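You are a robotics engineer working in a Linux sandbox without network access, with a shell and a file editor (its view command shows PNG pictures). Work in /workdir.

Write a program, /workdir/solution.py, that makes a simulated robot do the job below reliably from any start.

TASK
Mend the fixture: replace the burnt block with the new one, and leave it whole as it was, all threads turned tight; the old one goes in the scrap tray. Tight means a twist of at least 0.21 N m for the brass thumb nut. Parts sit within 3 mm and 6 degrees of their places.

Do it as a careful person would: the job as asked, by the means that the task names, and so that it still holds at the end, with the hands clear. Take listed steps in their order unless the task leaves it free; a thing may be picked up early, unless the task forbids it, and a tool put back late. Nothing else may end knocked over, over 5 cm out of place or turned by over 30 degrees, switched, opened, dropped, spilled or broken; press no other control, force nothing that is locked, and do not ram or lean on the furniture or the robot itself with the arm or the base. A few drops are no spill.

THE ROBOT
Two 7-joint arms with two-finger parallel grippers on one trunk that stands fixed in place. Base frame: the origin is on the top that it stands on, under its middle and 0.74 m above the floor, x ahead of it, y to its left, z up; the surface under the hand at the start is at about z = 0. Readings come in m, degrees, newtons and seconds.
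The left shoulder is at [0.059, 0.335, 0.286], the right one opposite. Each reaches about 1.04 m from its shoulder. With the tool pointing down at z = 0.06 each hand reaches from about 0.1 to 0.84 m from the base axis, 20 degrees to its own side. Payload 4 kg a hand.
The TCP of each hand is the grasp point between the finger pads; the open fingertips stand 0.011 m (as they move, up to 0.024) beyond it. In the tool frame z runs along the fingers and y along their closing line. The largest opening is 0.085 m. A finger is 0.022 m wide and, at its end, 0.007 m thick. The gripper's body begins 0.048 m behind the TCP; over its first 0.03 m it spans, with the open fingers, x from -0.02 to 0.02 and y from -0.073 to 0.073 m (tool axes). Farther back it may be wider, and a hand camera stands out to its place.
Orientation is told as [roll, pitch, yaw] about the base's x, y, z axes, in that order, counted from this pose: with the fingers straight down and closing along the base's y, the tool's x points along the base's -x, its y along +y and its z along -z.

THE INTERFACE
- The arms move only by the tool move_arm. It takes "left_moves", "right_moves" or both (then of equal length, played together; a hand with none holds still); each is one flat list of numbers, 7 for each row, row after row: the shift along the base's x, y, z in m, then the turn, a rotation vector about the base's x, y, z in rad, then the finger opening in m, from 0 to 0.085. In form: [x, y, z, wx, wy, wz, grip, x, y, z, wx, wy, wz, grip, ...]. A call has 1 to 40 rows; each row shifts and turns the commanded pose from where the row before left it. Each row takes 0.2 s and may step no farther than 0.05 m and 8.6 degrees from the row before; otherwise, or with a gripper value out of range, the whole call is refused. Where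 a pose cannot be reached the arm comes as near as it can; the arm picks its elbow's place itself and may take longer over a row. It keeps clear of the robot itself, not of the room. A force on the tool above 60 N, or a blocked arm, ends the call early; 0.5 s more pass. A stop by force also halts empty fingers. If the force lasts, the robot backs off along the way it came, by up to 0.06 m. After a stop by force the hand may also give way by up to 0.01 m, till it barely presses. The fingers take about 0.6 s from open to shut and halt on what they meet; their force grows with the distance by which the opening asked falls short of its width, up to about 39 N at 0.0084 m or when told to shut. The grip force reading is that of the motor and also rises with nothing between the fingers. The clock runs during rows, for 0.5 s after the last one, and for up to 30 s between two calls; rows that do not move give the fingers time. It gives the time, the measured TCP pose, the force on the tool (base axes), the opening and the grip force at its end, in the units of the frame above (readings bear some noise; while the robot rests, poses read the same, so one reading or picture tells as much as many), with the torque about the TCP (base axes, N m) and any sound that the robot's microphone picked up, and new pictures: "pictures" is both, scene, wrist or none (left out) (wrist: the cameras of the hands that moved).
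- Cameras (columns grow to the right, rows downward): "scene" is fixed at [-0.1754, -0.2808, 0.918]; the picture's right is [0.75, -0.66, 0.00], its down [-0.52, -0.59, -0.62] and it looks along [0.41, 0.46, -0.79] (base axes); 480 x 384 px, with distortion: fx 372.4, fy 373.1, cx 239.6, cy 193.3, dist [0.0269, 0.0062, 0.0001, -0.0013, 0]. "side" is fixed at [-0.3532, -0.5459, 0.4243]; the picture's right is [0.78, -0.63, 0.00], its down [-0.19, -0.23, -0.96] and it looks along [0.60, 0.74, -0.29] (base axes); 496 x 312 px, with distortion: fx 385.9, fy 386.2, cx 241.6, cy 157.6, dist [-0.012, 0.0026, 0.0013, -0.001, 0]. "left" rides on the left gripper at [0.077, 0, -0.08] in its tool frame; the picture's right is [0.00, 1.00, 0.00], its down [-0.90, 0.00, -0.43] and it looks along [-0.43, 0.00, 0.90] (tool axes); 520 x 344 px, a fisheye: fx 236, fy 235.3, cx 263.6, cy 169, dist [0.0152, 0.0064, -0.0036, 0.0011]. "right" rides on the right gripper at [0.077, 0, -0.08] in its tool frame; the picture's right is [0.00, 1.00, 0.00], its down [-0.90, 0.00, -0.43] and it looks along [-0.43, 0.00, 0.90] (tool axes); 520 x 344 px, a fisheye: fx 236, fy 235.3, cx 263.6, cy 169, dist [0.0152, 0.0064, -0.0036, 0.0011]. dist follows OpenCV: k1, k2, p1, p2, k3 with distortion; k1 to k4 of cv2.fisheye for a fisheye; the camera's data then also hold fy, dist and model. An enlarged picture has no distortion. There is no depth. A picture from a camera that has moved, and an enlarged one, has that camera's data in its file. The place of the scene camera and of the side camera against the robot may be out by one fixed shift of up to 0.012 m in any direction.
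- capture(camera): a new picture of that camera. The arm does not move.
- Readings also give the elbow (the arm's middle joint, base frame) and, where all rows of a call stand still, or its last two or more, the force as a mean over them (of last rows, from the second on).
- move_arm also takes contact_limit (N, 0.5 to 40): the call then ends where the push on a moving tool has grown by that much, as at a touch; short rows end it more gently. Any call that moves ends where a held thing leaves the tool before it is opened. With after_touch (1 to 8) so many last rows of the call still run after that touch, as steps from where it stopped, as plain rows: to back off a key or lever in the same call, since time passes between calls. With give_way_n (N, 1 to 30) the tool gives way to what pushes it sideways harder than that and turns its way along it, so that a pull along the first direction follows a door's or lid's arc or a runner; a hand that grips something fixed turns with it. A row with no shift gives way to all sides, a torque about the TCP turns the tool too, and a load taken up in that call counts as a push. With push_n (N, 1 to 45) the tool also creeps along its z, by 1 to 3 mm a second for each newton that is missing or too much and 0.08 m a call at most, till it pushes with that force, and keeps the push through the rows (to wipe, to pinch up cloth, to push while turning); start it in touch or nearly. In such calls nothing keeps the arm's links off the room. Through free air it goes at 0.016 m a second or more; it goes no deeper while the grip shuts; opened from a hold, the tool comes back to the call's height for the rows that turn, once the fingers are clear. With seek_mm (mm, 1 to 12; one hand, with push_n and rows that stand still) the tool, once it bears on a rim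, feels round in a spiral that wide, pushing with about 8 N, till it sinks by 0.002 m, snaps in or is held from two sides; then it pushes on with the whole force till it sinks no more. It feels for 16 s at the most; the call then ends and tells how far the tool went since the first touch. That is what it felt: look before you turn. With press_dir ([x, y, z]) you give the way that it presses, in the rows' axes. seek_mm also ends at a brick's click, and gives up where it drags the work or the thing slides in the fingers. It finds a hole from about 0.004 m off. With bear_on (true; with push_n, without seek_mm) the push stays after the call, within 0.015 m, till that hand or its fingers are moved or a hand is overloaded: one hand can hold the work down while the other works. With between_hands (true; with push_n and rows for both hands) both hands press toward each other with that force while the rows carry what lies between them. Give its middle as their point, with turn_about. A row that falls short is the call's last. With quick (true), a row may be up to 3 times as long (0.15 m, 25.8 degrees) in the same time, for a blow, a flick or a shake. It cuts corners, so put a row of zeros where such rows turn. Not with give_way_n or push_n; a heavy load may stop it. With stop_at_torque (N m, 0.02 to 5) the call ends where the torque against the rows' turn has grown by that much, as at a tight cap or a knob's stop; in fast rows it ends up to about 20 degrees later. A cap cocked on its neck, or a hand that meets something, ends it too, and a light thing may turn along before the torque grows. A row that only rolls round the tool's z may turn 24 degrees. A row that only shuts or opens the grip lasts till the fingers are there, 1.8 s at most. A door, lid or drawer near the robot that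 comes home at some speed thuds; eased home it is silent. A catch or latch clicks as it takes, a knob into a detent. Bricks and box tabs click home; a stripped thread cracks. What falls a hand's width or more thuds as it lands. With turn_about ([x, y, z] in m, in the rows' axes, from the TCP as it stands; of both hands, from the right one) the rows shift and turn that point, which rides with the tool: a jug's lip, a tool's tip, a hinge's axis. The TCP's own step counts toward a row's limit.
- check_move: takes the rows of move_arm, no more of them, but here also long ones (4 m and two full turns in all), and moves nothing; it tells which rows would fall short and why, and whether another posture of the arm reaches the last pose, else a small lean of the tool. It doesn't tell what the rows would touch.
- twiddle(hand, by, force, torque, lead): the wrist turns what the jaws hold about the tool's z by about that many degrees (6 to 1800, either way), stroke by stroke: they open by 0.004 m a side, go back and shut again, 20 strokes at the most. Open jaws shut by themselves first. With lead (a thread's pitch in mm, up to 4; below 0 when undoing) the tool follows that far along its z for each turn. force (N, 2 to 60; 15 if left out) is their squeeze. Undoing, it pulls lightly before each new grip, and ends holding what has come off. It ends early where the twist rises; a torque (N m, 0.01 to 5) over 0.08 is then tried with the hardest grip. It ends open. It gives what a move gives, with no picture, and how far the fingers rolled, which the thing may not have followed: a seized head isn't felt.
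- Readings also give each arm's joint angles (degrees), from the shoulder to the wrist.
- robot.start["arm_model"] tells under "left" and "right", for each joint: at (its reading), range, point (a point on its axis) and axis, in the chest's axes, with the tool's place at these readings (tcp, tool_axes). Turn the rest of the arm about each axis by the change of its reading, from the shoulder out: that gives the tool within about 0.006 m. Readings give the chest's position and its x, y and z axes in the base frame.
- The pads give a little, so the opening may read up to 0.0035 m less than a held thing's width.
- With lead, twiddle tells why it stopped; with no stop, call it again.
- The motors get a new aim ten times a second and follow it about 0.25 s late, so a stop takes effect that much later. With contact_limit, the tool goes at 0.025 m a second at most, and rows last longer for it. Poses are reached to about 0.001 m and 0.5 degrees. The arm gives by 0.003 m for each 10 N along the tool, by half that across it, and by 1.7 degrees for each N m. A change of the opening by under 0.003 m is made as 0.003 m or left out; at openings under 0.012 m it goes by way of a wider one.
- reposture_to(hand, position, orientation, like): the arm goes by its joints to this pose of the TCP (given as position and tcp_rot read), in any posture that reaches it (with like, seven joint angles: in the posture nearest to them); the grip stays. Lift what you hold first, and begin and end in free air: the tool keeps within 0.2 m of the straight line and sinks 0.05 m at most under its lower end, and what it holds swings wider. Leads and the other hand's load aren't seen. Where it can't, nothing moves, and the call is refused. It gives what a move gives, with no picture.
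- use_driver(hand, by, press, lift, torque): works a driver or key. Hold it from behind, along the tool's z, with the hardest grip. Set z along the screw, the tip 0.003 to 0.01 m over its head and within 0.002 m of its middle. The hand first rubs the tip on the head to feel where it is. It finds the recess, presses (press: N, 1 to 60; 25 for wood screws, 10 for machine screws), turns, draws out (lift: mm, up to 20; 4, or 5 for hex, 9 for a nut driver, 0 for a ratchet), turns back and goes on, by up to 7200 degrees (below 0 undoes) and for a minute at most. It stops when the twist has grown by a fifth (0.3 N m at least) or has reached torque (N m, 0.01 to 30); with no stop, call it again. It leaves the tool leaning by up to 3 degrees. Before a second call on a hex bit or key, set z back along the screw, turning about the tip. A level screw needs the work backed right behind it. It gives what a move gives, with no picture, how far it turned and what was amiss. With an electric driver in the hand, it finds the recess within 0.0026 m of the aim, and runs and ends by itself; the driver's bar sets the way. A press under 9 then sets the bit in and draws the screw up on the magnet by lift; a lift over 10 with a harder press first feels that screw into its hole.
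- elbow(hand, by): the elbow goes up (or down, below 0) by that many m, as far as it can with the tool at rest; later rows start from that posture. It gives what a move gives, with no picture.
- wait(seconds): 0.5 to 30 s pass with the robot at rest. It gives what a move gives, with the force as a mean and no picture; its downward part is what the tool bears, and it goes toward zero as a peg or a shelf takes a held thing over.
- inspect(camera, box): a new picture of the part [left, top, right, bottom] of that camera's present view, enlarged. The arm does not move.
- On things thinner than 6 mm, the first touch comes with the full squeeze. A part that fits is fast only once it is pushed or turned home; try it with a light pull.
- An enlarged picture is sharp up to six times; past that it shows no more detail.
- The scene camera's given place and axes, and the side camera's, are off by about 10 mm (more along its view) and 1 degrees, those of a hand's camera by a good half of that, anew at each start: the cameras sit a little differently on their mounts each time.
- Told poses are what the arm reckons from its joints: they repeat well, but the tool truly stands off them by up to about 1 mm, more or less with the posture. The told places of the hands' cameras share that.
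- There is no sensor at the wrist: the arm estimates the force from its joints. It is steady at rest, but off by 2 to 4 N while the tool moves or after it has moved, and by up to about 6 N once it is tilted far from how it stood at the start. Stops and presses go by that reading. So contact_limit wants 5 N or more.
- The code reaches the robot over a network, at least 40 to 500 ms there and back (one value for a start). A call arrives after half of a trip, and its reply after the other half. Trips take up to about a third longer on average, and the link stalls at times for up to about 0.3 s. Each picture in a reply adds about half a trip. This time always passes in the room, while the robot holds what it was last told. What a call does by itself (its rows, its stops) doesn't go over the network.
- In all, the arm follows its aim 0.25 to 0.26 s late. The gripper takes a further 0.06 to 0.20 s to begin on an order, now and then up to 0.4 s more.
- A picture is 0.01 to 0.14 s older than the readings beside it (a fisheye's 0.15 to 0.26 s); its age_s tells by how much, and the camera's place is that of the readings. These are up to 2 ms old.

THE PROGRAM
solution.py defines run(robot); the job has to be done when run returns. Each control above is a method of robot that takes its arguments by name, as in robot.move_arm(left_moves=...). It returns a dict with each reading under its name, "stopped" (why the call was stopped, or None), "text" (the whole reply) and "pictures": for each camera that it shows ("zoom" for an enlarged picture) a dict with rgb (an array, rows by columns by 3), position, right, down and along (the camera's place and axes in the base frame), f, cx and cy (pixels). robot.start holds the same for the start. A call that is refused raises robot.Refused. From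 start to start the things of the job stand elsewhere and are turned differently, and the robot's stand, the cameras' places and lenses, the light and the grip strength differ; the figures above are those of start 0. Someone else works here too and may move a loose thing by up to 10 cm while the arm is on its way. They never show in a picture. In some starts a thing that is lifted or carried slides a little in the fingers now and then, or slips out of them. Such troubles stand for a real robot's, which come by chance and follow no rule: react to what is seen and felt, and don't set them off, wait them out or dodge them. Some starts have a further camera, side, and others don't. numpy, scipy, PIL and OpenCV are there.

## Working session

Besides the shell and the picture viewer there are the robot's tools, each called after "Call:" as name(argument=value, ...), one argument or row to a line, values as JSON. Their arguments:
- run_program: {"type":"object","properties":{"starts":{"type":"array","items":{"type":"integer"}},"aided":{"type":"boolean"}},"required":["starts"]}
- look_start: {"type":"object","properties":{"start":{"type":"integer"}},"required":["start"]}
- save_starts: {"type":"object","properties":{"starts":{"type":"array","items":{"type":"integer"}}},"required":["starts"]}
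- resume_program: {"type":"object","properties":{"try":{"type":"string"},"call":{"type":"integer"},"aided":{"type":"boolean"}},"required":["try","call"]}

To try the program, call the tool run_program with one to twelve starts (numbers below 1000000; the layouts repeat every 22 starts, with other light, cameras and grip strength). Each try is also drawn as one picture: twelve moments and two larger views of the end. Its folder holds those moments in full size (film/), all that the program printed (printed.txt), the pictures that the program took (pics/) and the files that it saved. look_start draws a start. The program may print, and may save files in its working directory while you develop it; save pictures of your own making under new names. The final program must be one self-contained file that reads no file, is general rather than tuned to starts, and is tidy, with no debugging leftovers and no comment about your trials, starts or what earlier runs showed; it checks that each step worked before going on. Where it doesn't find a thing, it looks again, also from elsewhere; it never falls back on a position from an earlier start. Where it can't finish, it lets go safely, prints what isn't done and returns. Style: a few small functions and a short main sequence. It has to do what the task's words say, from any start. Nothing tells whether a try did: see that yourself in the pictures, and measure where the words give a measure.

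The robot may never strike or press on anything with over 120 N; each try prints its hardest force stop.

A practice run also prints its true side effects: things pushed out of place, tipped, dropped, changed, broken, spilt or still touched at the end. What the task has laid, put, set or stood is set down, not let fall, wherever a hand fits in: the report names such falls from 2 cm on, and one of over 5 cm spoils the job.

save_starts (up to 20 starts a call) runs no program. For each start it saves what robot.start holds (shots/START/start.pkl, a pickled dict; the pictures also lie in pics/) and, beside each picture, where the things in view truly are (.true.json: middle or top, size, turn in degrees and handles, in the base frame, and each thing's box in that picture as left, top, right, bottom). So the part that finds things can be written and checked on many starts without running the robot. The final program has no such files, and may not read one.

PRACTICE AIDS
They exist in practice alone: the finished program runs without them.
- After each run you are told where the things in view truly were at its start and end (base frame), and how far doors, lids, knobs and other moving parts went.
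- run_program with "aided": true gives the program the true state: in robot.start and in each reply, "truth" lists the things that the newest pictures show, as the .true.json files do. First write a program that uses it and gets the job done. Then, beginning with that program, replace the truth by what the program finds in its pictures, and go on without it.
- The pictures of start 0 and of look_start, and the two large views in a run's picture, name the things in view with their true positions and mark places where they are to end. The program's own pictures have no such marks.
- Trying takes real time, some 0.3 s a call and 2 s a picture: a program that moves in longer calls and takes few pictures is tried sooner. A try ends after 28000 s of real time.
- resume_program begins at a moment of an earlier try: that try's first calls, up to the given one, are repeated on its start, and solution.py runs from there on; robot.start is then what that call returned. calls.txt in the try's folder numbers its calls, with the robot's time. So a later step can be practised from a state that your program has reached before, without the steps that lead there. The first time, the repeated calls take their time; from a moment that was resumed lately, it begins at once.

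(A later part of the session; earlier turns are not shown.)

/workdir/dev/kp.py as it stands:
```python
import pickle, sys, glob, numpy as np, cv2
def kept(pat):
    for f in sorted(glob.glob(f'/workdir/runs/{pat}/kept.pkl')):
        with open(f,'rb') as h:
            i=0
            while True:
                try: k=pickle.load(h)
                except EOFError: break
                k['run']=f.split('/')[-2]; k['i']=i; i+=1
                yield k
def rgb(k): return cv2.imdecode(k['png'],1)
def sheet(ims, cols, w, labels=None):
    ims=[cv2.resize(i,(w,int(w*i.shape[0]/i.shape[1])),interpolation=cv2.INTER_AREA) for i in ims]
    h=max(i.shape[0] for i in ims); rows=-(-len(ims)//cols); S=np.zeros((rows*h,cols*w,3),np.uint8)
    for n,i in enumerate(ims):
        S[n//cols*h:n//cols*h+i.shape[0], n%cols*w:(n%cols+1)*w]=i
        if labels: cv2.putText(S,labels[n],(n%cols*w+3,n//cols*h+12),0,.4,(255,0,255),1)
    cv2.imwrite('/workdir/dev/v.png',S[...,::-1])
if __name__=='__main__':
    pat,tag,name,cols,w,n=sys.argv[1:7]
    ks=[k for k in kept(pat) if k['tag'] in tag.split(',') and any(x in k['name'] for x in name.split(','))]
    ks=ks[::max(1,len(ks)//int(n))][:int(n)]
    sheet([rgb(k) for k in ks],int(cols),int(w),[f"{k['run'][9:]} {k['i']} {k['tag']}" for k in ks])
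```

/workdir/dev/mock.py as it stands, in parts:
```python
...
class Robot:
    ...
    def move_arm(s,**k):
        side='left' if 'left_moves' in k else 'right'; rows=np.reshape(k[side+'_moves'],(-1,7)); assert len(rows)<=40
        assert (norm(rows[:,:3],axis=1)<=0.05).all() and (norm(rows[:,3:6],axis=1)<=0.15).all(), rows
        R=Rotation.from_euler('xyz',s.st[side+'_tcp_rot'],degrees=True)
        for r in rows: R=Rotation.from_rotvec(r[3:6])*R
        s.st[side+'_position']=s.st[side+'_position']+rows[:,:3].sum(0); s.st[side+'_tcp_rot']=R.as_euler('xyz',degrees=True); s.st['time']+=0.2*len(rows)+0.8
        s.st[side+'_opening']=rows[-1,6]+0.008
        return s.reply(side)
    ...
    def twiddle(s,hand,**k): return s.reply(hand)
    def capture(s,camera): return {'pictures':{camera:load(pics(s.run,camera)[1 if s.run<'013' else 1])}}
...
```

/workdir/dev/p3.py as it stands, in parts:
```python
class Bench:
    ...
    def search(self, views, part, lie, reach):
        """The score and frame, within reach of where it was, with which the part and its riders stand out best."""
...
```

Call:
resume_program(
  try="020_start2",
  call=374,
  aided=true,
)

```text
start 2: the program ran to its end; ended at 1006 s after 83 calls; force stops 0; side effects: none; picture: runs/021_start2/film.png
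truly, at the start (base frame, m): fixture base middle [0.151, 0.572, 0.071], turned -79.0 degrees; new block middle [0.293, 0.425, 0.015], turned 60.0 degrees; blue nest plate middle [0.151, 0.572, 0.083], turned -79.0 degrees; black spacer middle [0.137, 0.645, 0.1], turned -79.0 degrees; black spacer middle [0.166, 0.498, 0.1], turned -79.0 degrees; press bar middle [0.151, 0.572, 0.112], turned -79.0 degrees; brass thumb nut middle [0.137, 0.645, 0.133], turned -79.0 degrees; brass thumb nut middle [0.166, 0.498, 0.133], turned -79.0 degrees; burnt block middle [0.151, 0.572, 0.067], turned -79.0 degrees; scrap tray top [0.095, 0.174, 0.004], turned 96.0 degrees; bottom right small parts cabinet drawer middle [0.565, 0.154, 0.339], slid to 0.0 (shut 0.0, open 0.125); third right small parts cabinet drawer middle [0.565, 0.154, 0.412], slid to 0.0 (shut 0.0, open 0.125); second right small parts cabinet drawer middle [0.565, 0.154, 0.485], slid to 0.0 (shut 0.0, open 0.125); bottom third small parts cabinet drawer middle [0.565, 0.251, 0.339], slid to 0.0 (shut 0.0, open 0.125); third third small parts cabinet drawer middle [0.565, 0.251, 0.412], slid to 0.0 (shut 0.0, open 0.125); top right small parts cabinet drawer middle [0.565, 0.154, 0.558], slid to 0.0 (shut 0.0, open 0.125)
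truly, at the end (base frame, m): fixture base middle [0.151, 0.571, 0.071], turned -79.0 degrees; new block middle [0.151, 0.571, 0.067], turned 101.0 degrees; blue nest plate middle [0.151, 0.571, 0.083], turned -79.0 degrees; black spacer middle [0.137, 0.645, 0.1], turned -79.0 degrees; black spacer middle [0.166, 0.498, 0.1], turned -105.0 degrees; press bar middle [0.151, 0.571, 0.112], turned -79.0 degrees; brass thumb nut middle [0.137, 0.645, 0.14], turned -169.0 degrees; brass thumb nut middle [0.166, 0.498, 0.133], turned -166.0 degrees; burnt block middle [0.096, 0.158, 0.019], turned 126.0 degrees; scrap tray top [0.095, 0.174, 0.004], turned 96.0 degrees; leaflet middle [0.483, 0.404, 0.133], turned -92.0 degrees; scrap tray middle [0.095, 0.174, 0.015], turned 96.0 degrees; bottom left small parts cabinet drawer middle [0.565, 0.445, 0.339], slid to 0.0 (shut 0.0, open 0.125)
truly, parts that move: bottom right small parts cabinet drawer slides from 0 (shut) to 125 (open) mm: 0 at the start, 0 to 0 on the way, 0 at the end; third right small parts cabinet drawer slides from 0 (shut) to 125 (open) mm: 0 at the start, 0 to 0 on the way, 0 at the end; second right small parts cabinet drawer slides from 0 (shut) to 125 (open) mm: 0 at the start, 0 to 0 on the way, 0 at the end; bottom third small parts cabinet drawer slides from 0 (shut) to 125 (open) mm: 0 at the start, 0 to 0 on the way, 0 at the end; third third small parts cabinet drawer slides from 0 (shut) to 125 (open) mm: 0 at the start, 0 to 0 on the way, 0 at the end; top right small parts cabinet drawer slides from 0 (shut) to 125 (open) mm: 0 at the start, 0 to 0 on the way, 0 at the end; second second small parts cabinet drawer slides from 0 (shut) to 125 (open) mm: 0 at the start, 0 to 0 on the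 way, 0 at the end; third second small parts cabinet drawer slides from 0 (shut) to 125 (open) mm: 0 at the start, 0 to 0 on the way, 0 at the end
```

```bash
cd /workdir; cat runs/021_start2/log.txt | sed 's/None \[\]//' | cut -c1-260
```

```text
(32.0, 0.135)
grip 862.1 [0.1656, 0.4976, 0.1531] [-0.1, -0.2, -122.1] T [0.11, 0.25, -0.02] F [-1.7, 2.2, 1.9] o 0.0258 36.9 (35.0, 0.135) 
step 863.8 [0.1656, 0.4975, 0.1531] [-0.1, 0.0, -124.1] T [-0.09, 0.38, -0.08] F [0.0, 3.1, 1.5] o 0.0258 36.3 (33.0, 0.135) None ["left joints allow a turn about the tool's z of: [170.0, -170.0]"]
step 865.5 [0.1656, 0.4975, 0.153] [-0.1, 0.0, -126.0] T [0.05, 0.26, -0.04] F [-0.5, 2.7, 2.4] o 0.0258 36.8 (31.0, 0.135) None ["left joints allow a turn about the tool's z of: [170.0, -180.0]"]
step 867.2 [0.1656, 0.4975, 0.153] [-0.1, 0.1, -128.0] T [-0.09, 0.41, 0.07] F [-0.3, 2.8, 2.2] o 0.0258 36.8 (29.0, 0.135) None ["left joints allow a turn about the tool's z of: [170.0, -180.0]"]
step 868.9 [0.1656, 0.4975, 0.153] [-0.1, 0.1, -130.0] T [-0.06, 0.29, -0.05] F [-0.7, 3.5, 2.5] o 0.0258 36.8 (27.0, 0.135) None ["left joints allow a turn about the tool's z of: [160.0, -180.0]"]
open 871.5 [0.166, 0.4968, 0.1528] [-0.1, 0.1, -130.0] T [-0.19, 0.31, -0.03] F [1.3, 0.9, 2.3] o 0.0399 0.1 (27.0, 0.135) 
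back 872.4 [0.1661, 0.4969, 0.1528] [0.3, 0.0, -122.0] T [-0.07, 0.27, 0.08] F [1.0, 0.0, 2.4] o 0.0399 0.1 (27.0, 0.135) None ["left joints allow a turn about the tool's z of: [170.0, -170.0]"]
tw 927.7 [0.1653, 0.4974, 0.1496] [0.1, -0.2, -98.4] T [0.2, 0.14, -0.05] F [1.4, -0.8, 2.5] o 0.0407 0.1 (-166.0, 0.133) the twist at the wrist rose to the torque asked for ['fingers rolled: 562.0', 'strokes: 6']
grip 930.6 [0.1653, 0.4975, 0.1497] [0.1, -0.1, -98.4] T [0.18, 0.09, 0.02] F [1.5, -1.5, 3.4] o 0.0255 36.9 (-166.0, 0.133) 
step 932.3 [0.1653, 0.4975, 0.1496] [0.1, -0.2, -99.9] T [0.21, 0.3, 0.07] F [1.4, -0.8, 3.4] o 0.0255 36.6 (-168.0, 0.133) None ["left joints allow a turn about the tool's z of: [190.0, -150.0]"]
step 934.0 [0.1653, 0.4975, 0.1496] [0.1, -0.2, -101.7] T [0.23, 0.12, 0.24] F [1.4, -1.0, 2.4] o 0.0255 36.0 (-169.0, 0.133) None ["left joints allow a turn about the tool's z of: [190.0, -150.0]"]
step 935.7 [0.1653, 0.4975, 0.1496] [0.1, -0.2, -103.7] T [0.4, 0.02, 0.15] F [1.9, -0.8, 2.4] o 0.0255 36.8 (-171.0, 0.133) None ["left joints allow a turn about the tool's z of: [190.0, -160.0]"]
step 937.4 [0.1654, 0.4976, 0.1496] [0.1, -0.2, -105.8] T [0.19, 0.17, 0.05] F [2.1, -0.7, 3.2] o 0.0258 36.1 (-173.0, 0.133) None ["left joints allow a turn about the tool's z of: [190.0, -160.0]"]
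step 939.1 [0.1654, 0.4976, 0.1496] [0.0, -0.2, -107.9] T [0.36, 0.3, -0.1] F [2.8, -2.5, 3.4] o 0.0258 36.9 (-174.0, 0.133) None ["left joints allow a turn about the tool's z of: [180.0, -160.0]"]
step 940.8 [0.1654, 0.4976, 0.1496] [0.0, -0.2, -109.7] T [0.28, 0.35, 0.34] F [1.1, -1.4, 3.2] o 0.0258 36.4 (-176.0, 0.133) None ["left joints allow a turn about the tool's z of: [180.0, -160.0]"]
step 942.5 [0.1654, 0.4976, 0.1496] [0.0, -0.2, -111.7] T [0.2, 0.4, -0.23] F [2.7, -1.7, 3.1] o 0.0258 36.5 (-177.0, 0.133) None ["left joints allow a turn about the tool's z of: [180.0, -160.0]"]
step 944.1 [0.1654, 0.4976, 0.1495] [0.0, -0.2, -113.6] T [0.34, 0.53, 0.31] F [1.3, -0.8, 2.8] o 0.0258 36.3 (-179.0, 0.133) None ["left joints allow a turn about the tool's z of: [180.0, -170.0]"]
step 945.8 [0.1655, 0.4976, 0.1495] [0.0, -0.2, -115.7] T [0.01, 0.18, -0.09] F [2.2, -1.3, 3.9] o 0.0258 36.4 (179.0, 0.133) None ["left joints allow a turn about the tool's z of: [180.0, -170.0]"]
step 947.5 [0.1655, 0.4976, 0.1494] [0.0, -0.2, -117.7] T [0.3, 0.21, 0.22] F [1.7, -1.0, 3.8] o 0.0262 36.5 (178.0, 0.133) None ["left joints allow a turn about the tool's z of: [170.0, -170.0]"]
step 949.2 [0.1655, 0.4977, 0.1494] [0.0, -0.2, -119.6] T [-0.06, -0.16, 0.13] F [1.2, -0.5, 3.8] o 0.0262 37.1 (178.0, 0.133) None ["left joints allow a turn about the tool's z of: [170.0, -170.0]"]
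step 950.9 [0.1656, 0.4979, 0.1493] [0.0, -0.2, -121.6] T [-0.15, -0.06, 0.02] F [1.4, 0.4, 3.1] o 0.027 36.7 (177.0, 0.133) None ["left joints allow a turn about the tool's z of: [170.0, -170.0]"]
open 953.6 [0.1649, 0.4972, 0.1493] [0.0, -0.2, -122.2] T [0.14, 0.07, -0.08] F [0.4, 0.5, 3.5] o 0.0403 0.0 (177.0, 0.133) 
back 956.7 [0.165, 0.4974, 0.1493] [0.1, -0.2, -98.2] T [0.07, 0.17, -0.16] F [1.0, 0.0, 4.0] o 0.0403 0.1 (177.0, 0.133) None ["left joints allow a turn about the tool's z of: [190.0, -150.0]"]
tw 968.7 [0.1653, 0.4973, 0.1492] [0.0, -0.3, -115.3] T [0.04, 0.08, -0.09] F [0.2, 0.1, 2.4] o 0.0422 0.1 (177.0, 0.133) the twist at the wrist rose to the torque asked for ['fingers rolled: 11.0', 'strokes: 2']
tw 980.2 [0.1653, 0.4973, 0.1491] [0.0, -0.3, -116.1] T [0.08, -0.11, 0.0] F [-0.2, 0.7, 2.7] o 0.0388 0.0 (177.0, 0.133) the twist at the wrist rose to the torque asked for ['fingers rolled: 0.0', 'strokes: 2']
grip 983.1 [0.1653, 0.4973, 0.1491] [0.0, -0.3, -116.0] T [0.27, 0.09, -0.02] F [0.2, 0.2, 2.8] o 0.0255 37.2 (177.0, 0.133) 
step 984.8 [0.1655, 0.4973, 0.1491] [0.0, -0.3, -114.6] T [0.09, -0.22, -0.52] F [-0.1, 0.3, 2.2] o 0.0258 37.0 (177.0, 0.133) None ["left joints allow a turn about the tool's z of: [180.0, -170.0]"]
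step 986.5 [0.1655, 0.4973, 0.1491] [0.0, -0.2, -112.8] T [-0.07, -0.18, -0.44] F [-1.2, 0.8, 2.6] o 0.0258 37.5 (178.0, 0.133) None ["left joints allow a turn about the tool's z of: [180.0, -160.0]"]
step 988.1 [0.1655, 0.4973, 0.1491] [0.0, -0.2, -110.8] T [0.06, -0.29, -0.47] F [-0.7, 0.5, 2.4] o 0.0258 36.5 (180.0, 0.133) None ["left joints allow a turn about the tool's z of: [180.0, -160.0]"]
step 989.9 [0.1655, 0.4973, 0.1491] [-0.1, -0.2, -108.6] T [-0.08, -0.07, -0.21] F [-0.9, 0.8, 2.5] o 0.0258 36.8 (-178.0, 0.133) None ["left joints allow a turn about the tool's z of: [180.0, -160.0]"]
step 991.8 [0.1655, 0.4973, 0.1491] [-0.1, -0.2, -106.5] T [0.03, 0.01, -0.28] F [-0.5, 1.0, 3.0] o 0.0258 36.7 (-176.0, 0.133) None ["left joints allow a turn about the tool's z of: [190.0, -160.0]"]
step 993.5 [0.1655, 0.4973, 0.1491] [-0.1, -0.2, -104.7] T [0.03, 0.01, -0.49] F [0.2, 1.1, 2.5] o 0.0258 36.9 (-174.0, 0.133) None ["left joints allow a turn about the tool's z of: [190.0, -160.0]"]
step 995.1 [0.1655, 0.4972, 0.1491] [-0.1, -0.2, -102.4] T [-0.08, 0.07, -0.39] F [-0.1, 1.4, 2.7] o 0.0258 36.6 (-172.0, 0.133) None ["left joints allow a turn about the tool's z of: [190.0, -150.0]"]
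step 996.8 [0.1655, 0.4972, 0.1491] [-0.2, -0.2, -100.5] T [-0.1, -0.31, -0.06] F [-0.2, 1.6, 2.6] o 0.0258 37.0 (-170.0, 0.133) None ["left joints allow a turn about the tool's z of: [190.0, -150.0]"]
step 998.5 [0.1655, 0.4973, 0.1491] [-0.1, -0.2, -98.7] T [0.03, -0.08, -0.3] F [-0.4, 0.8, 2.4] o 0.0258 36.9 (-168.0, 0.133) None ["left joints allow a turn about the tool's z of: [190.0, -150.0]"]
step 1000.2 [0.1655, 0.4972, 0.1491] [-0.1, -0.2, -96.3] T [0.01, 0.21, -0.16] F [0.0, 0.6, 3.6] o 0.0258 36.9 (-166.0, 0.133) None ["left joints allow a turn about the tool's z of: [200.0, -150.0]"]
open 1002.9 [0.1655, 0.4972, 0.1491] [-0.1, -0.2, -96.2] T [0.08, 0.21, -0.19] F [0.4, 0.7, 2.5] o 0.0399 0.0 (-166.0, 0.133) 
back 1005.6 [0.1656, 0.4972, 0.1488] [-0.2, -0.2, -116.4] T [0.07, 0.28, 0.01] F [1.6, -0.3, 1.6] o 0.0399 0.1 (-166.0, 0.133) None ["left joints allow a turn about the tool's z of: [180.0, -170.0]"]
```

```bash
cd /workdir; cat > solution.py <<'E'
import numpy as np
f=open('log.txt','w')
def log(*a): print(*a,file=f,flush=True)
def run(robot):
    def nut():
        r=robot.capture(camera='left'); t=[t for t in r['truth'] if 'thumb' in t['name']]
        t=min(t,key=lambda t:abs(t['centre'][1]-0.497)); return t['yaw'],t['centre'][2]
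    def show(tag,r,n=12):
        T=np.array([robot.wait(seconds=0.5)['left_wrist_torque'][2] for _ in range(n)])
        log(tag,r['left_tcp_rot'][2],'T %.3f %.2f'%(T.mean(),T.std()),'F',r['left_force'],'o',r['left_opening'],nut(),r['stopped'] or '',*[l for l in r['text'].split('\n') if not l.startswith(('left','right_','chest','time','stop'))])
    def turn(deg,gap):
        n=int(abs(deg)/8)+1; return robot.move_arm(left_moves=[0,0,0,0,0,np.radians(deg)/n,gap]*n)
    r=robot.twiddle(hand='left',by=360,lead=1.25,torque=0.3); show('tw',r)
    r=turn(140-((r['left_tcp_rot'][2]+122+180)%360-180),0.04); show('back',r)
    r=robot.move_arm(left_moves=[0,0,0,0,0,0,0.0]); show('grip',r)
    for i in range(10): show('step',turn(-16,0))
    for i in range(14): show('step',turn(-8,0))
    r=robot.move_arm(left_moves=[0,0,0,0,0,0,0.04]); show('open',r)
    r=turn(270,0.04); show('back',r)
    r=robot.move_arm(left_moves=[0,0,0,0,0,0,0.0]); show('grip',r)
    for i in range(14): show('step',turn(-16,0))
    r=robot.move_arm(left_moves=[0,0,0,0,0,0,0.04]); show('open',r)
E
```

```text
(no output)
```

Call:
resume_program(
  try="020_start2",
  call=374,
  aided=true,
)

```text
start 2: the program ran to its end; ended at 1537 s after 630 calls; force stops 0; side effects: none; picture: runs/022_start2/film.png
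truly, at the start (base frame, m): fixture base middle [0.151, 0.572, 0.071], turned -79.0 degrees; new block middle [0.293, 0.425, 0.015], turned 60.0 degrees; blue nest plate middle [0.151, 0.572, 0.083], turned -79.0 degrees; black spacer middle [0.137, 0.645, 0.1], turned -79.0 degrees; black spacer middle [0.166, 0.498, 0.1], turned -79.0 degrees; press bar middle [0.151, 0.572, 0.112], turned -79.0 degrees; brass thumb nut middle [0.137, 0.645, 0.133], turned -79.0 degrees; brass thumb nut middle [0.166, 0.498, 0.133], turned -79.0 degrees; burnt block middle [0.151, 0.572, 0.067], turned -79.0 degrees; scrap tray top [0.095, 0.174, 0.004], turned 96.0 degrees; bottom right small parts cabinet drawer middle [0.565, 0.154, 0.339], slid to 0.0 (shut 0.0, open 0.125); third right small parts cabinet drawer middle [0.565, 0.154, 0.412], slid to 0.0 (shut 0.0, open 0.125); second right small parts cabinet drawer middle [0.565, 0.154, 0.485], slid to 0.0 (shut 0.0, open 0.125); bottom third small parts cabinet drawer middle [0.565, 0.251, 0.339], slid to 0.0 (shut 0.0, open 0.125); third third small parts cabinet drawer middle [0.565, 0.251, 0.412], slid to 0.0 (shut 0.0, open 0.125); top right small parts cabinet drawer middle [0.565, 0.154, 0.558], slid to 0.0 (shut 0.0, open 0.125)
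truly, at the end (base frame, m): fixture base middle [0.151, 0.571, 0.071], turned -79.0 degrees; new block middle [0.151, 0.571, 0.067], turned 101.0 degrees; blue nest plate middle [0.151, 0.571, 0.083], turned -79.0 degrees; black spacer middle [0.137, 0.645, 0.1], turned -79.0 degrees; black spacer middle [0.166, 0.498, 0.1], turned -105.0 degrees; press bar middle [0.151, 0.571, 0.112], turned -79.0 degrees; brass thumb nut middle [0.137, 0.645, 0.14], turned -169.0 degrees; brass thumb nut middle [0.166, 0.498, 0.133], turned 176.0 degrees; burnt block middle [0.096, 0.158, 0.019], turned 126.0 degrees; scrap tray top [0.095, 0.174, 0.004], turned 96.0 degrees; leaflet middle [0.483, 0.404, 0.133], turned -92.0 degrees; scrap tray middle [0.095, 0.174, 0.015], turned 96.0 degrees; bottom left small parts cabinet drawer middle [0.565, 0.445, 0.339], slid to 0.0 (shut 0.0, open 0.125)
truly, parts that move: bottom right small parts cabinet drawer slides from 0 (shut) to 125 (open) mm: 0 at the start, 0 to 0 on the way, 0 at the end; third right small parts cabinet drawer slides from 0 (shut) to 125 (open) mm: 0 at the start, 0 to 0 on the way, 0 at the end; second right small parts cabinet drawer slides from 0 (shut) to 125 (open) mm: 0 at the start, 0 to 0 on the way, 0 at the end; bottom third small parts cabinet drawer slides from 0 (shut) to 125 (open) mm: 0 at the start, 0 to 0 on the way, 0 at the end; third third small parts cabinet drawer slides from 0 (shut) to 125 (open) mm: 0 at the start, 0 to 0 on the way, 0 at the end; top right small parts cabinet drawer slides from 0 (shut) to 125 (open) mm: 0 at the start, 0 to 0 on the way, 0 at the end; bottom left small parts cabinet drawer slides from 0 (shut) to 125 (open) mm: 0 at the start, 0 to 0 on the way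, 0 at the end
```

```bash
cd /workdir; cat runs/022_start2/log.txt | cut -c1-200
```

```text
tw -122.2 T -0.196 0.00 F [-0.2, -1.1, 1.6] o 0.0391 (35.0, 0.134)  fingers rolled: 360.0 strokes: 4
back 18.0 T -0.123 0.00 F [2.2, 1.3, 0.8] o 0.0391 (35.0, 0.134) 
grip 17.9 T -0.122 0.01 F [2.1, 1.2, 1.5] o 0.0258 (41.0, 0.134) 
step 2.3 T -0.232 0.01 F [2.2, -0.3, 2.0] o 0.0258 (25.0, 0.134) 
step -14.0 T -0.102 0.01 F [1.8, 0.7, 2.0] o 0.0258 (9.0, 0.133) 
step -29.8 T -0.128 0.01 F [1.4, -0.4, 2.0] o 0.0258 (-7.0, 0.133) 
step -45.7 T -0.098 0.02 F [-2.1, 3.2, 2.5] o 0.0258 (-23.0, 0.133) 
step -62.0 T -0.147 0.01 F [-0.1, 1.1, 2.4] o 0.0258 (-39.0, 0.133) 
step -77.8 T -0.216 0.01 F [0.9, 1.0, -2.1] o 0.0258 (-55.0, 0.133) 
step -93.8 T -0.062 0.01 F [0.2, 0.8, -1.9] o 0.0258 (-71.0, 0.133) 
step -109.7 T 0.022 0.00 F [2.4, 1.7, -2.5] o 0.0258 (-87.0, 0.133) 
step -125.8 T 0.042 0.02 F [3.2, 0.1, -1.7] o 0.0258 (-103.0, 0.133) 
step -142.0 T -0.153 0.01 F [-0.2, 0.8, -1.3] o 0.0255 (-120.0, 0.133) 
step -149.8 T 0.113 0.01 F [0.5, 1.0, -1.8] o 0.0255 (-127.0, 0.133) 
step -158.0 T -0.125 0.02 F [0.6, 2.1, -2.9] o 0.0255 (-136.0, 0.133) 
step -165.7 T -0.006 0.01 F [0.4, 0.8, -2.7] o 0.0255 (-143.0, 0.133) 
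step -173.7 T -0.083 0.01 F [0.1, 1.1, -2.7] o 0.0255 (-151.0, 0.133) 
step 178.7 T -0.047 0.03 F [-0.9, 0.8, -2.1] o 0.0255 (-159.0, 0.133) 
step 170.6 T 0.005 0.14 F [-0.2, 0.1, -2.3] o 0.0255 (-167.0, 0.133) 
step 163.2 T 0.076 0.16 F [0.0, 0.0, -1.0] o 0.0258 (-174.0, 0.133) 
step 155.4 T 0.367 0.05 F [-0.1, -0.2, -0.7] o 0.0258 (179.0, 0.133) 
step 147.1 T 0.081 0.14 F [0.3, 0.0, 1.4] o 0.027 (176.0, 0.133) 
step 138.8 T 0.081 0.13 F [0.8, -0.1, 0.3] o 0.0277 (176.0, 0.133) 
step 130.6 T -0.152 0.14 F [-0.5, -0.3, 0.6] o 0.0281 (176.0, 0.133) 
step 122.3 T -0.156 0.11 F [0.1, -0.8, 1.1] o 0.0277 (176.0, 0.133) 
step 114.4 T -0.307 0.09 F [-0.3, -0.1, 1.9] o 0.027 (178.0, 0.133) 
step 106.9 T 0.502 0.12 F [-0.1, 0.3, 2.4] o 0.0262 (176.0, 0.133) 
open 105.9 T -0.171 0.00 F [0.3, 0.2, 2.2] o 0.0403 (176.0, 0.133) 
back 16.3 T -0.027 0.01 F [0.2, 0.0, 3.2] o 0.0403 (176.0, 0.133) 
grip 16.4 T 0.261 0.15 F [-2.0, -0.1, 5.5] o 0.0262 (176.0, 0.133) 
step 0.6 T 0.176 0.16 F [0.8, -0.8, 3.6] o 0.0281 (176.0, 0.133) 
step -15.7 T -0.378 0.11 F [0.4, 1.9, 2.7] o 0.0274 (176.0, 0.133) 
step -30.7 T 0.243 0.05 F [-0.6, 2.4, 2.7] o 0.0262 (175.0, 0.133) 
step -47.3 T -0.030 0.11 F [-0.1, 0.8, 2.9] o 0.0281 (175.0, 0.133) 
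step -63.7 T -0.183 0.08 F [0.2, 0.5, 2.7] o 0.0274 (176.0, 0.133) 
step -78.9 T 0.106 0.14 F [0.1, -0.1, 2.7] o 0.027 (175.0, 0.133) 
step -95.3 T 0.007 0.13 F [-0.2, -0.8, 2.7] o 0.0281 (175.0, 0.133) 
step -111.9 T -0.160 0.07 F [0.3, -0.7, 2.7] o 0.027 (176.0, 0.133) 
step -127.1 T 0.082 0.14 F [0.7, -1.1, 3.1] o 0.0274 (175.0, 0.133) 
step -143.5 T -0.062 0.19 F [2.0, -1.5, 2.5] o 0.0281 (176.0, 0.133) 
step -159.8 T -0.155 0.17 F [0.1, -1.0, 2.8] o 0.0258 (177.0, 0.133) 
step -175.2 T -0.041 0.14 F [-1.0, 1.9, 3.3] o 0.0277 (176.0, 0.133) 
step 168.2 T -0.208 0.11 F [-0.4, -0.9, 4.0] o 0.0277 (177.0, 0.133) 
step 153.2 T 0.056 0.15 F [0.4, -0.7, 3.4] o 0.0258 (176.0, 0.133) 
open 152.2 T -0.041 0.00 F [0.3, -0.8, 3.7] o 0.0399 (176.0, 0.133) 
```

```bash
cd /workdir; grep -h -o -i -E "(sound|crack|click|thud)[^\]]{0,80}" runs/020_*/log.txt | sort | uniq -c | head; cat > solution.py <<'E'
import numpy as np
f=open('log.txt','w')
def log(*a): print(*a,file=f,flush=True)
def run(robot):
    def nut():
        r=robot.capture(camera='left'); t=[t for t in r['truth'] if 'thumb' in t['name']]
        t=min(t,key=lambda t:abs(t['centre'][1]-0.497)); return t['yaw'],t['centre'][2]
    def show(tag,r):
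        log(tag,r['time'],r['left_position'],r['left_tcp_rot'][2],'o',r['left_opening'],nut(),r['stopped'] or '',*[l for l in r['text'].split('\n') if not l.startswith(('left','right_','chest','time','stop'))]); return r
    def back(r):
        deg=-((r['left_tcp_rot'][2]+122+180)%360-180)
        n=int(abs(deg)/8)+1; return robot.move_arm(left_moves=[0,0,0,0,0,np.radians(deg)/n,0.04]*n)
    r=show('tw',robot.twiddle(hand='left',by=900,lead=1.25,torque=0.21)); back(r)
    for t in (0.21,0.21,0.3,0.3,0.4,0.4,0.4,0.5,0.5,0.5,0.7,0.7,1,1,2,2):
        r=show(f'tw {t}',robot.twiddle(hand='left',by=90,torque=t)); back(r)
E
```

```text
(no output)
```

Call:
resume_program(
  try="020_start2",
  call=374,
  aided=true,
)

```text
start 2: the program ran to its end; ended at 1111 s after 51 calls; force stops 0; side effects: none; picture: runs/023_start2/film.png
truly, at the start (base frame, m): fixture base middle [0.151, 0.572, 0.071], turned -79.0 degrees; new block middle [0.293, 0.425, 0.015], turned 60.0 degrees; blue nest plate middle [0.151, 0.572, 0.083], turned -79.0 degrees; black spacer middle [0.137, 0.645, 0.1], turned -79.0 degrees; black spacer middle [0.166, 0.498, 0.1], turned -79.0 degrees; press bar middle [0.151, 0.572, 0.112], turned -79.0 degrees; brass thumb nut middle [0.137, 0.645, 0.133], turned -79.0 degrees; brass thumb nut middle [0.166, 0.498, 0.133], turned -79.0 degrees; burnt block middle [0.151, 0.572, 0.067], turned -79.0 degrees; scrap tray top [0.095, 0.174, 0.004], turned 96.0 degrees; bottom right small parts cabinet drawer middle [0.565, 0.154, 0.339], slid to 0.0 (shut 0.0, open 0.125); third right small parts cabinet drawer middle [0.565, 0.154, 0.412], slid to 0.0 (shut 0.0, open 0.125); second right small parts cabinet drawer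 middle [0.565, 0.154, 0.485], slid to 0.0 (shut 0.0, open 0.125); bottom third small parts cabinet drawer middle [0.565, 0.251, 0.339], slid to 0.0 (shut 0.0, open 0.125); third third small parts cabinet drawer middle [0.565, 0.251, 0.412], slid to 0.0 (shut 0.0, open 0.125); top right small parts cabinet drawer middle [0.565, 0.154, 0.558], slid to 0.0 (shut 0.0, open 0.125)
truly, at the end (base frame, m): fixture base middle [0.151, 0.571, 0.071], turned -79.0 degrees; new block middle [0.151, 0.571, 0.067], turned 101.0 degrees; blue nest plate middle [0.151, 0.571, 0.083], turned -79.0 degrees; black spacer middle [0.137, 0.645, 0.1], turned -79.0 degrees; black spacer middle [0.166, 0.498, 0.1], turned -105.0 degrees; press bar middle [0.151, 0.571, 0.112], turned -79.0 degrees; brass thumb nut middle [0.137, 0.645, 0.14], turned -169.0 degrees; brass thumb nut middle [0.165, 0.498, 0.133], turned 170.0 degrees; burnt block middle [0.096, 0.158, 0.019], turned 126.0 degrees; scrap tray top [0.095, 0.174, 0.004], turned 96.0 degrees; leaflet middle [0.483, 0.404, 0.133], turned -92.0 degrees; scrap tray middle [0.095, 0.174, 0.015], turned 96.0 degrees; bottom left small parts cabinet drawer middle [0.565, 0.445, 0.339], slid to 0.0 (shut 0.0, open 0.125)
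truly, parts that move: bottom right small parts cabinet drawer slides from 0 (shut) to 125 (open) mm: 0 at the start, 0 to 0 on the way, 0 at the end; third right small parts cabinet drawer slides from 0 (shut) to 125 (open) mm: 0 at the start, 0 to 0 on the way, 0 at the end; second right small parts cabinet drawer slides from 0 (shut) to 125 (open) mm: 0 at the start, 0 to 0 on the way, 0 at the end; bottom third small parts cabinet drawer slides from 0 (shut) to 125 (open) mm: 0 at the start, 0 to 0 on the way, 0 at the end; third third small parts cabinet drawer slides from 0 (shut) to 125 (open) mm: 0 at the start, 0 to 0 on the way, 0 at the end; top right small parts cabinet drawer slides from 0 (shut) to 125 (open) mm: 0 at the start, 0 to 0 on the way, 0 at the end; bottom left small parts cabinet drawer slides from 0 (shut) to 125 (open) mm: 0 at the start, 0 to 0 on the way, 0 at the end
```

```bash
cd /workdir; cat runs/023_start2/log.txt | cut -c1-220
```

```text
tw 914.2 [0.1651, 0.4966, 0.1508] -94.0 o 0.0391 (-163.0, 0.133) the twist at the wrist rose to the torque asked for fingers rolled: 560.0 strokes: 6
tw 0.21 928.3 [0.1647, 0.4966, 0.1497] -135.4 o 0.0422 (-159.0, 0.133) the twist at the wrist rose to the torque asked for fingers rolled: 12.0 strokes: 2
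tw 0.21 941.2 [0.1646, 0.4966, 0.1496] -137.7 o 0.0407 (-162.0, 0.133) the twist at the wrist rose to the torque asked for fingers rolled: 2.0 strokes: 2
tw 0.3 954.8 [0.1643, 0.4964, 0.1494] -143.0 o 0.0414 (-166.0, 0.133) the twist at the wrist rose to the torque asked for fingers rolled: 17.0 strokes: 2
tw 0.3 968.8 [0.1642, 0.4967, 0.1493] -152.4 o 0.0422 (-175.0, 0.133) the twist at the wrist rose to the torque asked for fingers rolled: 28.0 strokes: 2
tw 0.4 985.9 [0.164, 0.4985, 0.1489] 148.2 o 0.041 (177.0, 0.133)  fingers rolled: 90.0 strokes: 3
tw 0.4 996.5 [0.1654, 0.4968, 0.1493] 148.5 o 0.0399 (176.0, 0.133)  fingers rolled: 90.0 strokes: 2
tw 0.4 1007.9 [0.1652, 0.4973, 0.1498] 148.7 o 0.0399 (175.0, 0.133)  fingers rolled: 90.0 strokes: 2
tw 0.5 1018.5 [0.1653, 0.4973, 0.1497] 148.8 o 0.0388 (174.0, 0.133)  fingers rolled: 90.0 strokes: 2
tw 0.5 1033.0 [0.1651, 0.4974, 0.1496] -120.2 o 0.0388 (174.0, 0.133) the twist at the wrist rose to the torque asked for fingers rolled: 0.0 strokes: 2
tw 0.5 1042.0 [0.1648, 0.4978, 0.1496] 148.9 o 0.0388 (173.0, 0.133)  fingers rolled: 90.0 strokes: 2
tw 0.7 1053.2 [0.166, 0.4967, 0.1497] 148.7 o 0.0388 (173.0, 0.133)  fingers rolled: 90.0 strokes: 2
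tw 0.7 1064.3 [0.1649, 0.4972, 0.1499] 148.2 o 0.0388 (172.0, 0.133)  fingers rolled: 90.0 strokes: 2
tw 1 1074.9 [0.1641, 0.4979, 0.1498] 148.1 o 0.0388 (172.0, 0.133)  fingers rolled: 90.0 strokes: 2
tw 1 1086.1 [0.1674, 0.4965, 0.1506] 147.9 o 0.0388 (171.0, 0.133)  fingers rolled: 90.0 strokes: 2
tw 2 1097.0 [0.1671, 0.4968, 0.1509] 148.1 o 0.0388 (171.0, 0.133)  fingers rolled: 90.0 strokes: 2
tw 2 1107.8 [0.1619, 0.4974, 0.151] 147.8 o 0.0388 (170.0, 0.133)  fingers rolled: 90.0 strokes: 2
```

```bash
cd /workdir; python3 - <<'E'
import re,glob,collections,numpy as np
S=collections.defaultdict(list)
for f in sorted(glob.glob('runs/020_*/log.txt')):
    cur=None;prev=None;ph=0;opening=0;gf=0
    for l in open(f):
        if l.startswith('=='): cur=' '.join(l.split()[1:-1]); n=0
        m=re.search(r' o (\S+) (\S+)',l)
        if m: gf=float(m[2])
        m=re.match(r'fit (\w+) 1 (.*?) \[.*e \[(.*?)\].*seen (\S+)',l)
        if m and cur:
            n+=1; e=np.array(m[3].split(),float)
            S[m[1],m[2],('held '+cur[6:] if gf>5 and m[1]=='locate' else min(n,2) if m[1]=='locate' and 'base' not in m[2] else '')].append((float(m[4]),round(np.hypot(*e[:2]),1) if m[1]=='locate' else e[2]))
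for k,v in sorted(S.items(),key=str): print(k,len(v),'seen',np.percentile([x[0] for x in v],[0,10,50]).round(2),'err',np.percentile([abs(x[1]) for x in v],[50,90,100]).round(1))
E
grep -h -E "CONTACT|seek" runs/020_*/log.txt | wc -l; for s in 0 2 13 14; do echo $s; grep -E "^==|CONTACT|!seek" runs/020_start$s/log.txt | awk '/^==/{h=$3" "$4} !/^==/{print h, ($0~/seek/?"seek":"contact")}' | uniq -c | tr '\n' ';'; done; awk '/TROUBLE/{f=1} f' runs/020_start0/log.txt | grep -v "^   [lr]" | head -24 | cut -c1-150
```

```text
('locate', 'fixture base', '') 48 seen [0.68 0.78 0.88] err [0.9 1.5 1.8]
('locate', 'fixture base', 'held humb nut') 1 seen [0.73 0.73 0.73] err [0.7 0.7 0.7]
('locate', 'fixture base', 'held ixture base') 4 seen [0.07 0.07 0.08] err [0.6 0.8 0.8]
('locate', 'fixture base', 'held nest plate') 5 seen [0.07 0.15 0.34] err [1.2 1.5 1.6]
('locate', 'fixture base', 'held new block') 5 seen [0.71 0.71 0.76] err [0.8 1.2 1.3]
('locate', 'fixture base', 'held press bar') 4 seen [0.59 0.59 0.6 ] err [0.8 1.2 1.2]
('locate', 'fixture base', 'held spacer') 8 seen [0.59 0.69 0.76] err [0.7 1.4 1.5]
('locate', 'fixture base', 'held thumb nut') 5 seen [0.64 0.65 0.77] err [0.8 1.3 1.3]
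('locate', 'nest plate', 1) 9 seen [1. 1. 1.] err [0.4 0.7 1.1]
('locate', 'nest plate', 2) 9 seen [1. 1. 1.] err [0.4 0.6 0.9]
('locate', 'new block', 1) 9 seen [0.42 0.47 1.  ] err [ 3.   9.3 24.8]
('locate', 'new block', 2) 9 seen [0.47 0.48 1.  ] err [ 1.3  6.4 11.2]
('locate', 'press bar', 1) 4 seen [0.99 0.99 1.  ] err [1.  1.6 1.7]
('locate', 'press bar', 2) 4 seen [0.88 0.89 0.92] err [1.  1.7 1.9]
('locate', 'scrap tray', 'held burnt block') 5 seen [0.32 0.42 0.66] err [ 0.7 11.  17.3]
('locate', 'spacer', 1) 8 seen [0.78 0.83 0.89] err [0.9 1.4 1.9]
('locate', 'spacer', 2) 8 seen [0.77 0.78 0.85] err [1.  1.7 2. ]
('locate', 'thumb nut', 1) 8 seen [0.92 0.93 0.94] err [1.  1.4 1.4]
('locate', 'thumb nut', 2) 8 seen [0.96 0.97 0.99] err [1.1 1.5 1.5]
('put', 'burnt block', '') 5 seen [0.22 0.29 0.53] err [0.4 0.8 0.9]
('put', 'nest plate', '') 14 seen [0.43 0.49 0.82] err [0.4 0.8 1. ]
('put', 'new block', '') 9 seen [0.18 0.2  0.67] err [1.3 8.2 9.3]
('put', 'press bar', '') 10 seen [0.26 0.27 0.6 ] err [0.6 3.6 4.9]
('put', 'spacer', '') 20 seen [0.37 0.4  0.44] err [0.6 1.5 2. ]
('put', 'thumb nut', '') 18 seen [0.63 0.75 0.82] err [0.8 1.3 1.4]
32
0
      1 nest plate contact;      1 nest plate seek;      1 spacer 665.7 contact;      1 spacer 665.7 seek;      1 spacer 701.7 contact;      1 spacer 701.7 seek;      1 press bar contact;      1 press bar seek;2
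      1 spacer 606.8 contact;      1 spacer 606.8 seek;      1 spacer 641.0 contact;      1 spacer 641.0 seek;      1 press bar contact;      1 press bar seek;      2 thumb nut contact;      1 thumb nut seek;13
      1 spacer 697.0 contact;      1 spacer 697.0 seek;      1 spacer 729.8 contact;      1 spacer 729.8 seek;      1 press bar contact;      1 press bar seek;14
      1 spacer 573.0 contact;      1 spacer 573.0 seek;      1 spacer 607.1 contact;      1 spacer 607.1 seek;      1 press bar contact;      1 press bar seek;TROUBLE the arm was stopped on its way | thumb nut [169 127 117] lean 0 e [  -9.4  -18.  -108.7] tilt 0
== bring thumb nut 784.3
== find thumb nut 784.3
search thumb nut [160 110   8] lean 0 e [-0. -1.  0.] tilt 0 0.93
search thumb nut [160 110   8] lean 180 e [-0. -1.  0.] tilt 0 0.93
search thumb nut [158 108  14] lean 90 e [ 1.9  0.9 -6. ] tilt 0 0.97
fit find 3 thumb nut [152 106  14] lean 90 e [ 7.6  3.  -6. ] tilt 0 by [-5.1 -3.   0. ] seen 0.26
fit find 3 thumb nut [190 182 140] lean 0 e [ -30.2  -73.4 -132. ] tilt 0 by [0. 0. 0.] seen 0.0
search thumb nut [160 110   8] lean 0 e [-0. -1.  0.] tilt 0 0.84
search thumb nut [160 108   8] lean 180 e [-0.   1.5  0. ] tilt 0 0.82
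search thumb nut [158 108  14] lean 90 e [ 1.9  0.9 -6. ] tilt 0 0.9
fit find 3 thumb nut [159 109   8] lean 0 e [ 0.6 -0.1  0. ] tilt 0 by [-0.6 -0.9  0. ] seen 0.86
fit find 3 thumb nut [160 109   8] lean 180 e [-0.5 -0.3  0. ] tilt 0 by [0.5 1.8 0. ] seen 0.33
fit find 3 thumb nut [158 108  14] lean 90 e [ 1.7  1.  -6. ] tilt 0 by [ 0.3 -0.1  0. ] seen 0.32
fit find 3 thumb nut [190 182 140] lean 0 e [ -30.2  -73.4 -132. ] tilt 0 by [0. 0. 0.] seen 0.0
FOUND thumb nut [159 109   8] lean 0 e [ 0.6 -0.1  0. ] tilt 0
plan 16 right from [0.16 0.11 0.03 0.   0.   0.89] to [0.19 0.18 0.16 0.   0.   0.77]
fit locate 1 thumb nut [161 110   8] lean 0 e [-0.5 -0.7  0. ] tilt 0 by [1.1 0.6 0. ] seen 0.94
fit locate 1 thumb nut [160 110   8] lean 0 e [-0.1 -1.1  0. ] tilt 0 by [-0.5  0.4  0. ] seen 0.99
fit locate 1 fixture base [221 250  71] lean 0 e [-0.6 -0.3  0. ] yaw -0.4 tilt 0 by [ 0.4 -0.8  0. ] seen 0.73
fit put 1 thumb nut [190 182 169] lean 0 e [-1.2 -0.5  0.3] tilt 0 by [0. 0. 0.] seen 0.91
== bring thumb nut 836.7
plan 16 right from [ 0.31  0.03  0.03  0.    0.   -0.  ] to [0.25 0.32 0.16 0.   0.   0.37]
fit locate 1 thumb nut [304  30   8] lean 0 e [-0.2 -1.4  0. ] tilt 0 by [-0.8  0.4  0. ] seen 0.95
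```

```bash
cd /workdir; python3 - <<'E'
import sys; sys.path.insert(0,'dev')
from kp import *
ks=[k for k in kept('020_start10')][20:36]
sheet([rgb(k) for k in ks],6,220,[f"{k['i']} {k['tag']} {k['name']}" for k in ks])
E
```

```text
(no output)
```

View /workdir/dev/v.png

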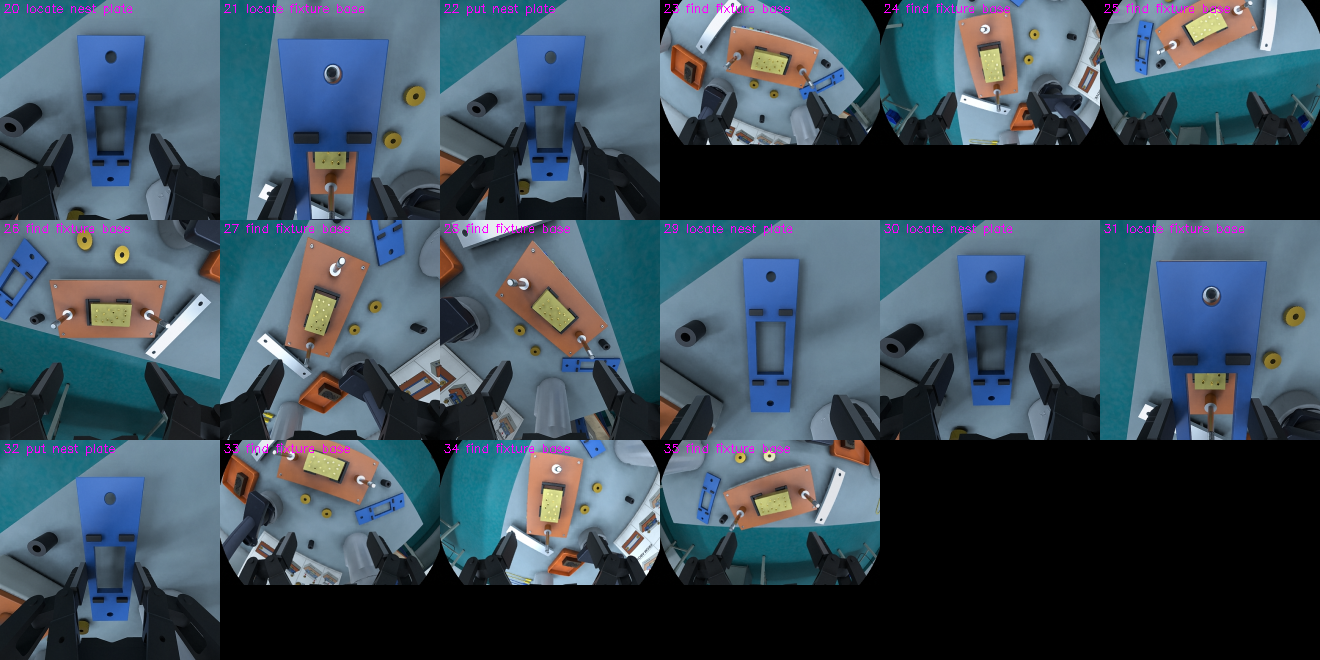

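```bash
cd /workdir; cat dev/sub.py; cat dev/off.py | head -40; python3 - <<'E'
import sys; sys.path.insert(0,'dev')
from kp import *
ks=[k for k in kept('020_start13') if k['name'] in('new block','burnt block','press bar') and k['zoom']]
ks=ks[:12]
sheet([rgb(k) for k in ks],6,240,[f"{k['i']} {k['tag']} {k['name']}" for k in ks])
print(ks[0]['truth'])
E
```

```text
def sub(f,*pairs):
    f='/workdir/dev/'+f; s=open(f).read()
    for a,b in zip(pairs[::2],pairs[1::2]):
        assert s.count(a)==1,(f,s.count(a),a); s=s.replace(a,b)
    open(f,'w').write(s)
def between(f,start,end,new):
    f='/workdir/dev/'+f; s=open(f).read(); a=s.index(start); b=s.index(end,a) if end else len(s)
    open(f,'w').write(s[:a]+new+s[b:])
"""offline helpers"""
import json, glob, pickle, os, sys
import numpy as np, cv2
from PIL import Image
np.set_printoptions(suppress=True, linewidth=200, precision=3)
def load(png):
    d = json.load(open(png[:-4] + '.json')); d = {k: (np.array(v) if isinstance(v, list) else v) for k, v in d.items()}
    d['rgb'] = np.array(Image.open(png).convert('RGB')); return d
def truth(s):
    T = {}
    for c in ['scene', 'side', 'left', 'right']:
        try: d = json.load(open(f'/workdir/shots/{s%22}/pics/000_{c}.true.json'))
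        except Exception: continue
        for t in d['things']: T[t['name']] = t
    return T
def pics(run, kind): return sorted(glob.glob(f'/workdir/runs/{run}/pics/*_{kind}.png'))
def log(*a): print(*a)
{'fixture base': [{'name': 'fixture base', 'centre': [0.219, 0.119, 0.071], 'size': [0.22, 0.12, 0.141], 'yaw': -80.0, 'tilt': 0, 'foot_top_z': [0.0, 0.141]}], 'new block': [{'name': 'new block', 'centre': [0.104, -0.185, 0.015], 'size': [0.072, 0.04, 0.03], 'yaw': -103.0, 'tilt': 0, 'foot_top_z': [0.0, 0.03]}], 'blue nest plate': [{'name': 'blue nest plate', 'centre': [0.219, 0.119, 0.083], 'size': [0.18, 0.052, 0.012], 'yaw': -80.0, 'tilt': 0, 'foot_top_z': [0.077, 0.089]}], 'black spacer': [{'name': 'black spacer', 'centre': [0.232, 0.045, 0.1], 'size': [0.02, 0.02, 0.03], 'yaw': -80.0, 'tilt': 0, 'foot_top_z': [0.085, 0.115]}], 'press bar': [{'name': 'press bar', 'centre': [0.219, 0.119, 0.112], 'size': [0.18, 0.036, 0.026], 'yaw': -80.0, 'tilt': 0, 'foot_top_z': [0.099, 0.125]}], 'brass thumb nut': [{'name': 'brass thumb nut', 'centre': [0.205, 0.192, 0.133], 'size': [0.028, 0.028, 0.016], 'yaw': -80.0, 'tilt': 0, 'foot_top_z': [0.125, 0.141]}, {'name': 'brass thumb nut', 'centre': [0.232, 0.045, 0.133], 'size': [0.028, 0.028, 0.016], 'yaw': -80.0, 'tilt': 0, 'foot_top_z': [0.125, 0.141]}], 'burnt block': [{'name': 'burnt block', 'centre': [0.219, 0.119, 0.067], 'size': [0.072, 0.04, 0.03], 'yaw': -80.0, 'tilt': 0, 'foot_top_z': [0.052, 0.082]}], 'scrap tray': [{'name': 'scrap tray', 'centre': [0.235, -0.21, 0.015], 'size': [0.16, 0.12, 0.03], 'yaw': -90.0, 'tilt': 0, 'foot_top_z': [0.0, 0.03]}], 'leaflet': [{'name': 'leaflet', 'centre': [0.477, 0.026, 0.133], 'size': [0.42, 0.193, 0.265], 'yaw': -91.0, 'tilt': 0, 'foot_top_z': [0.0, 0.265]}], 'yellow flat plug':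 [{'name': 'yellow flat plug', 'centre': [0.133, -0.468, 0.005], 'size': [0.016, 0.009, 0.048], 'yaw': -90.0, 'tilt': 90, 'foot_top_z': [0.0, 0.009]}], 'yellow lead': [{'name': 'yellow lead', 'centre': [0.042, -0.489, 0.002], 'corners': [[0.11, -0.508, 0.006], [0.11, -0.468, 0.005], [-0.012, -0.475, 0.002], [-0.015, -0.504, 0.002]], 'top_z': 0.006}], 'yellow barrel plug': [{'name': 'yellow barrel plug', 'centre': [0.133, -0.508, 0.006], 'size': [0.011, 0.011, 0.048], 'yaw': -90.0, 'tilt': 90, 'foot_top_z': [0.0, 0.011]}]}
```

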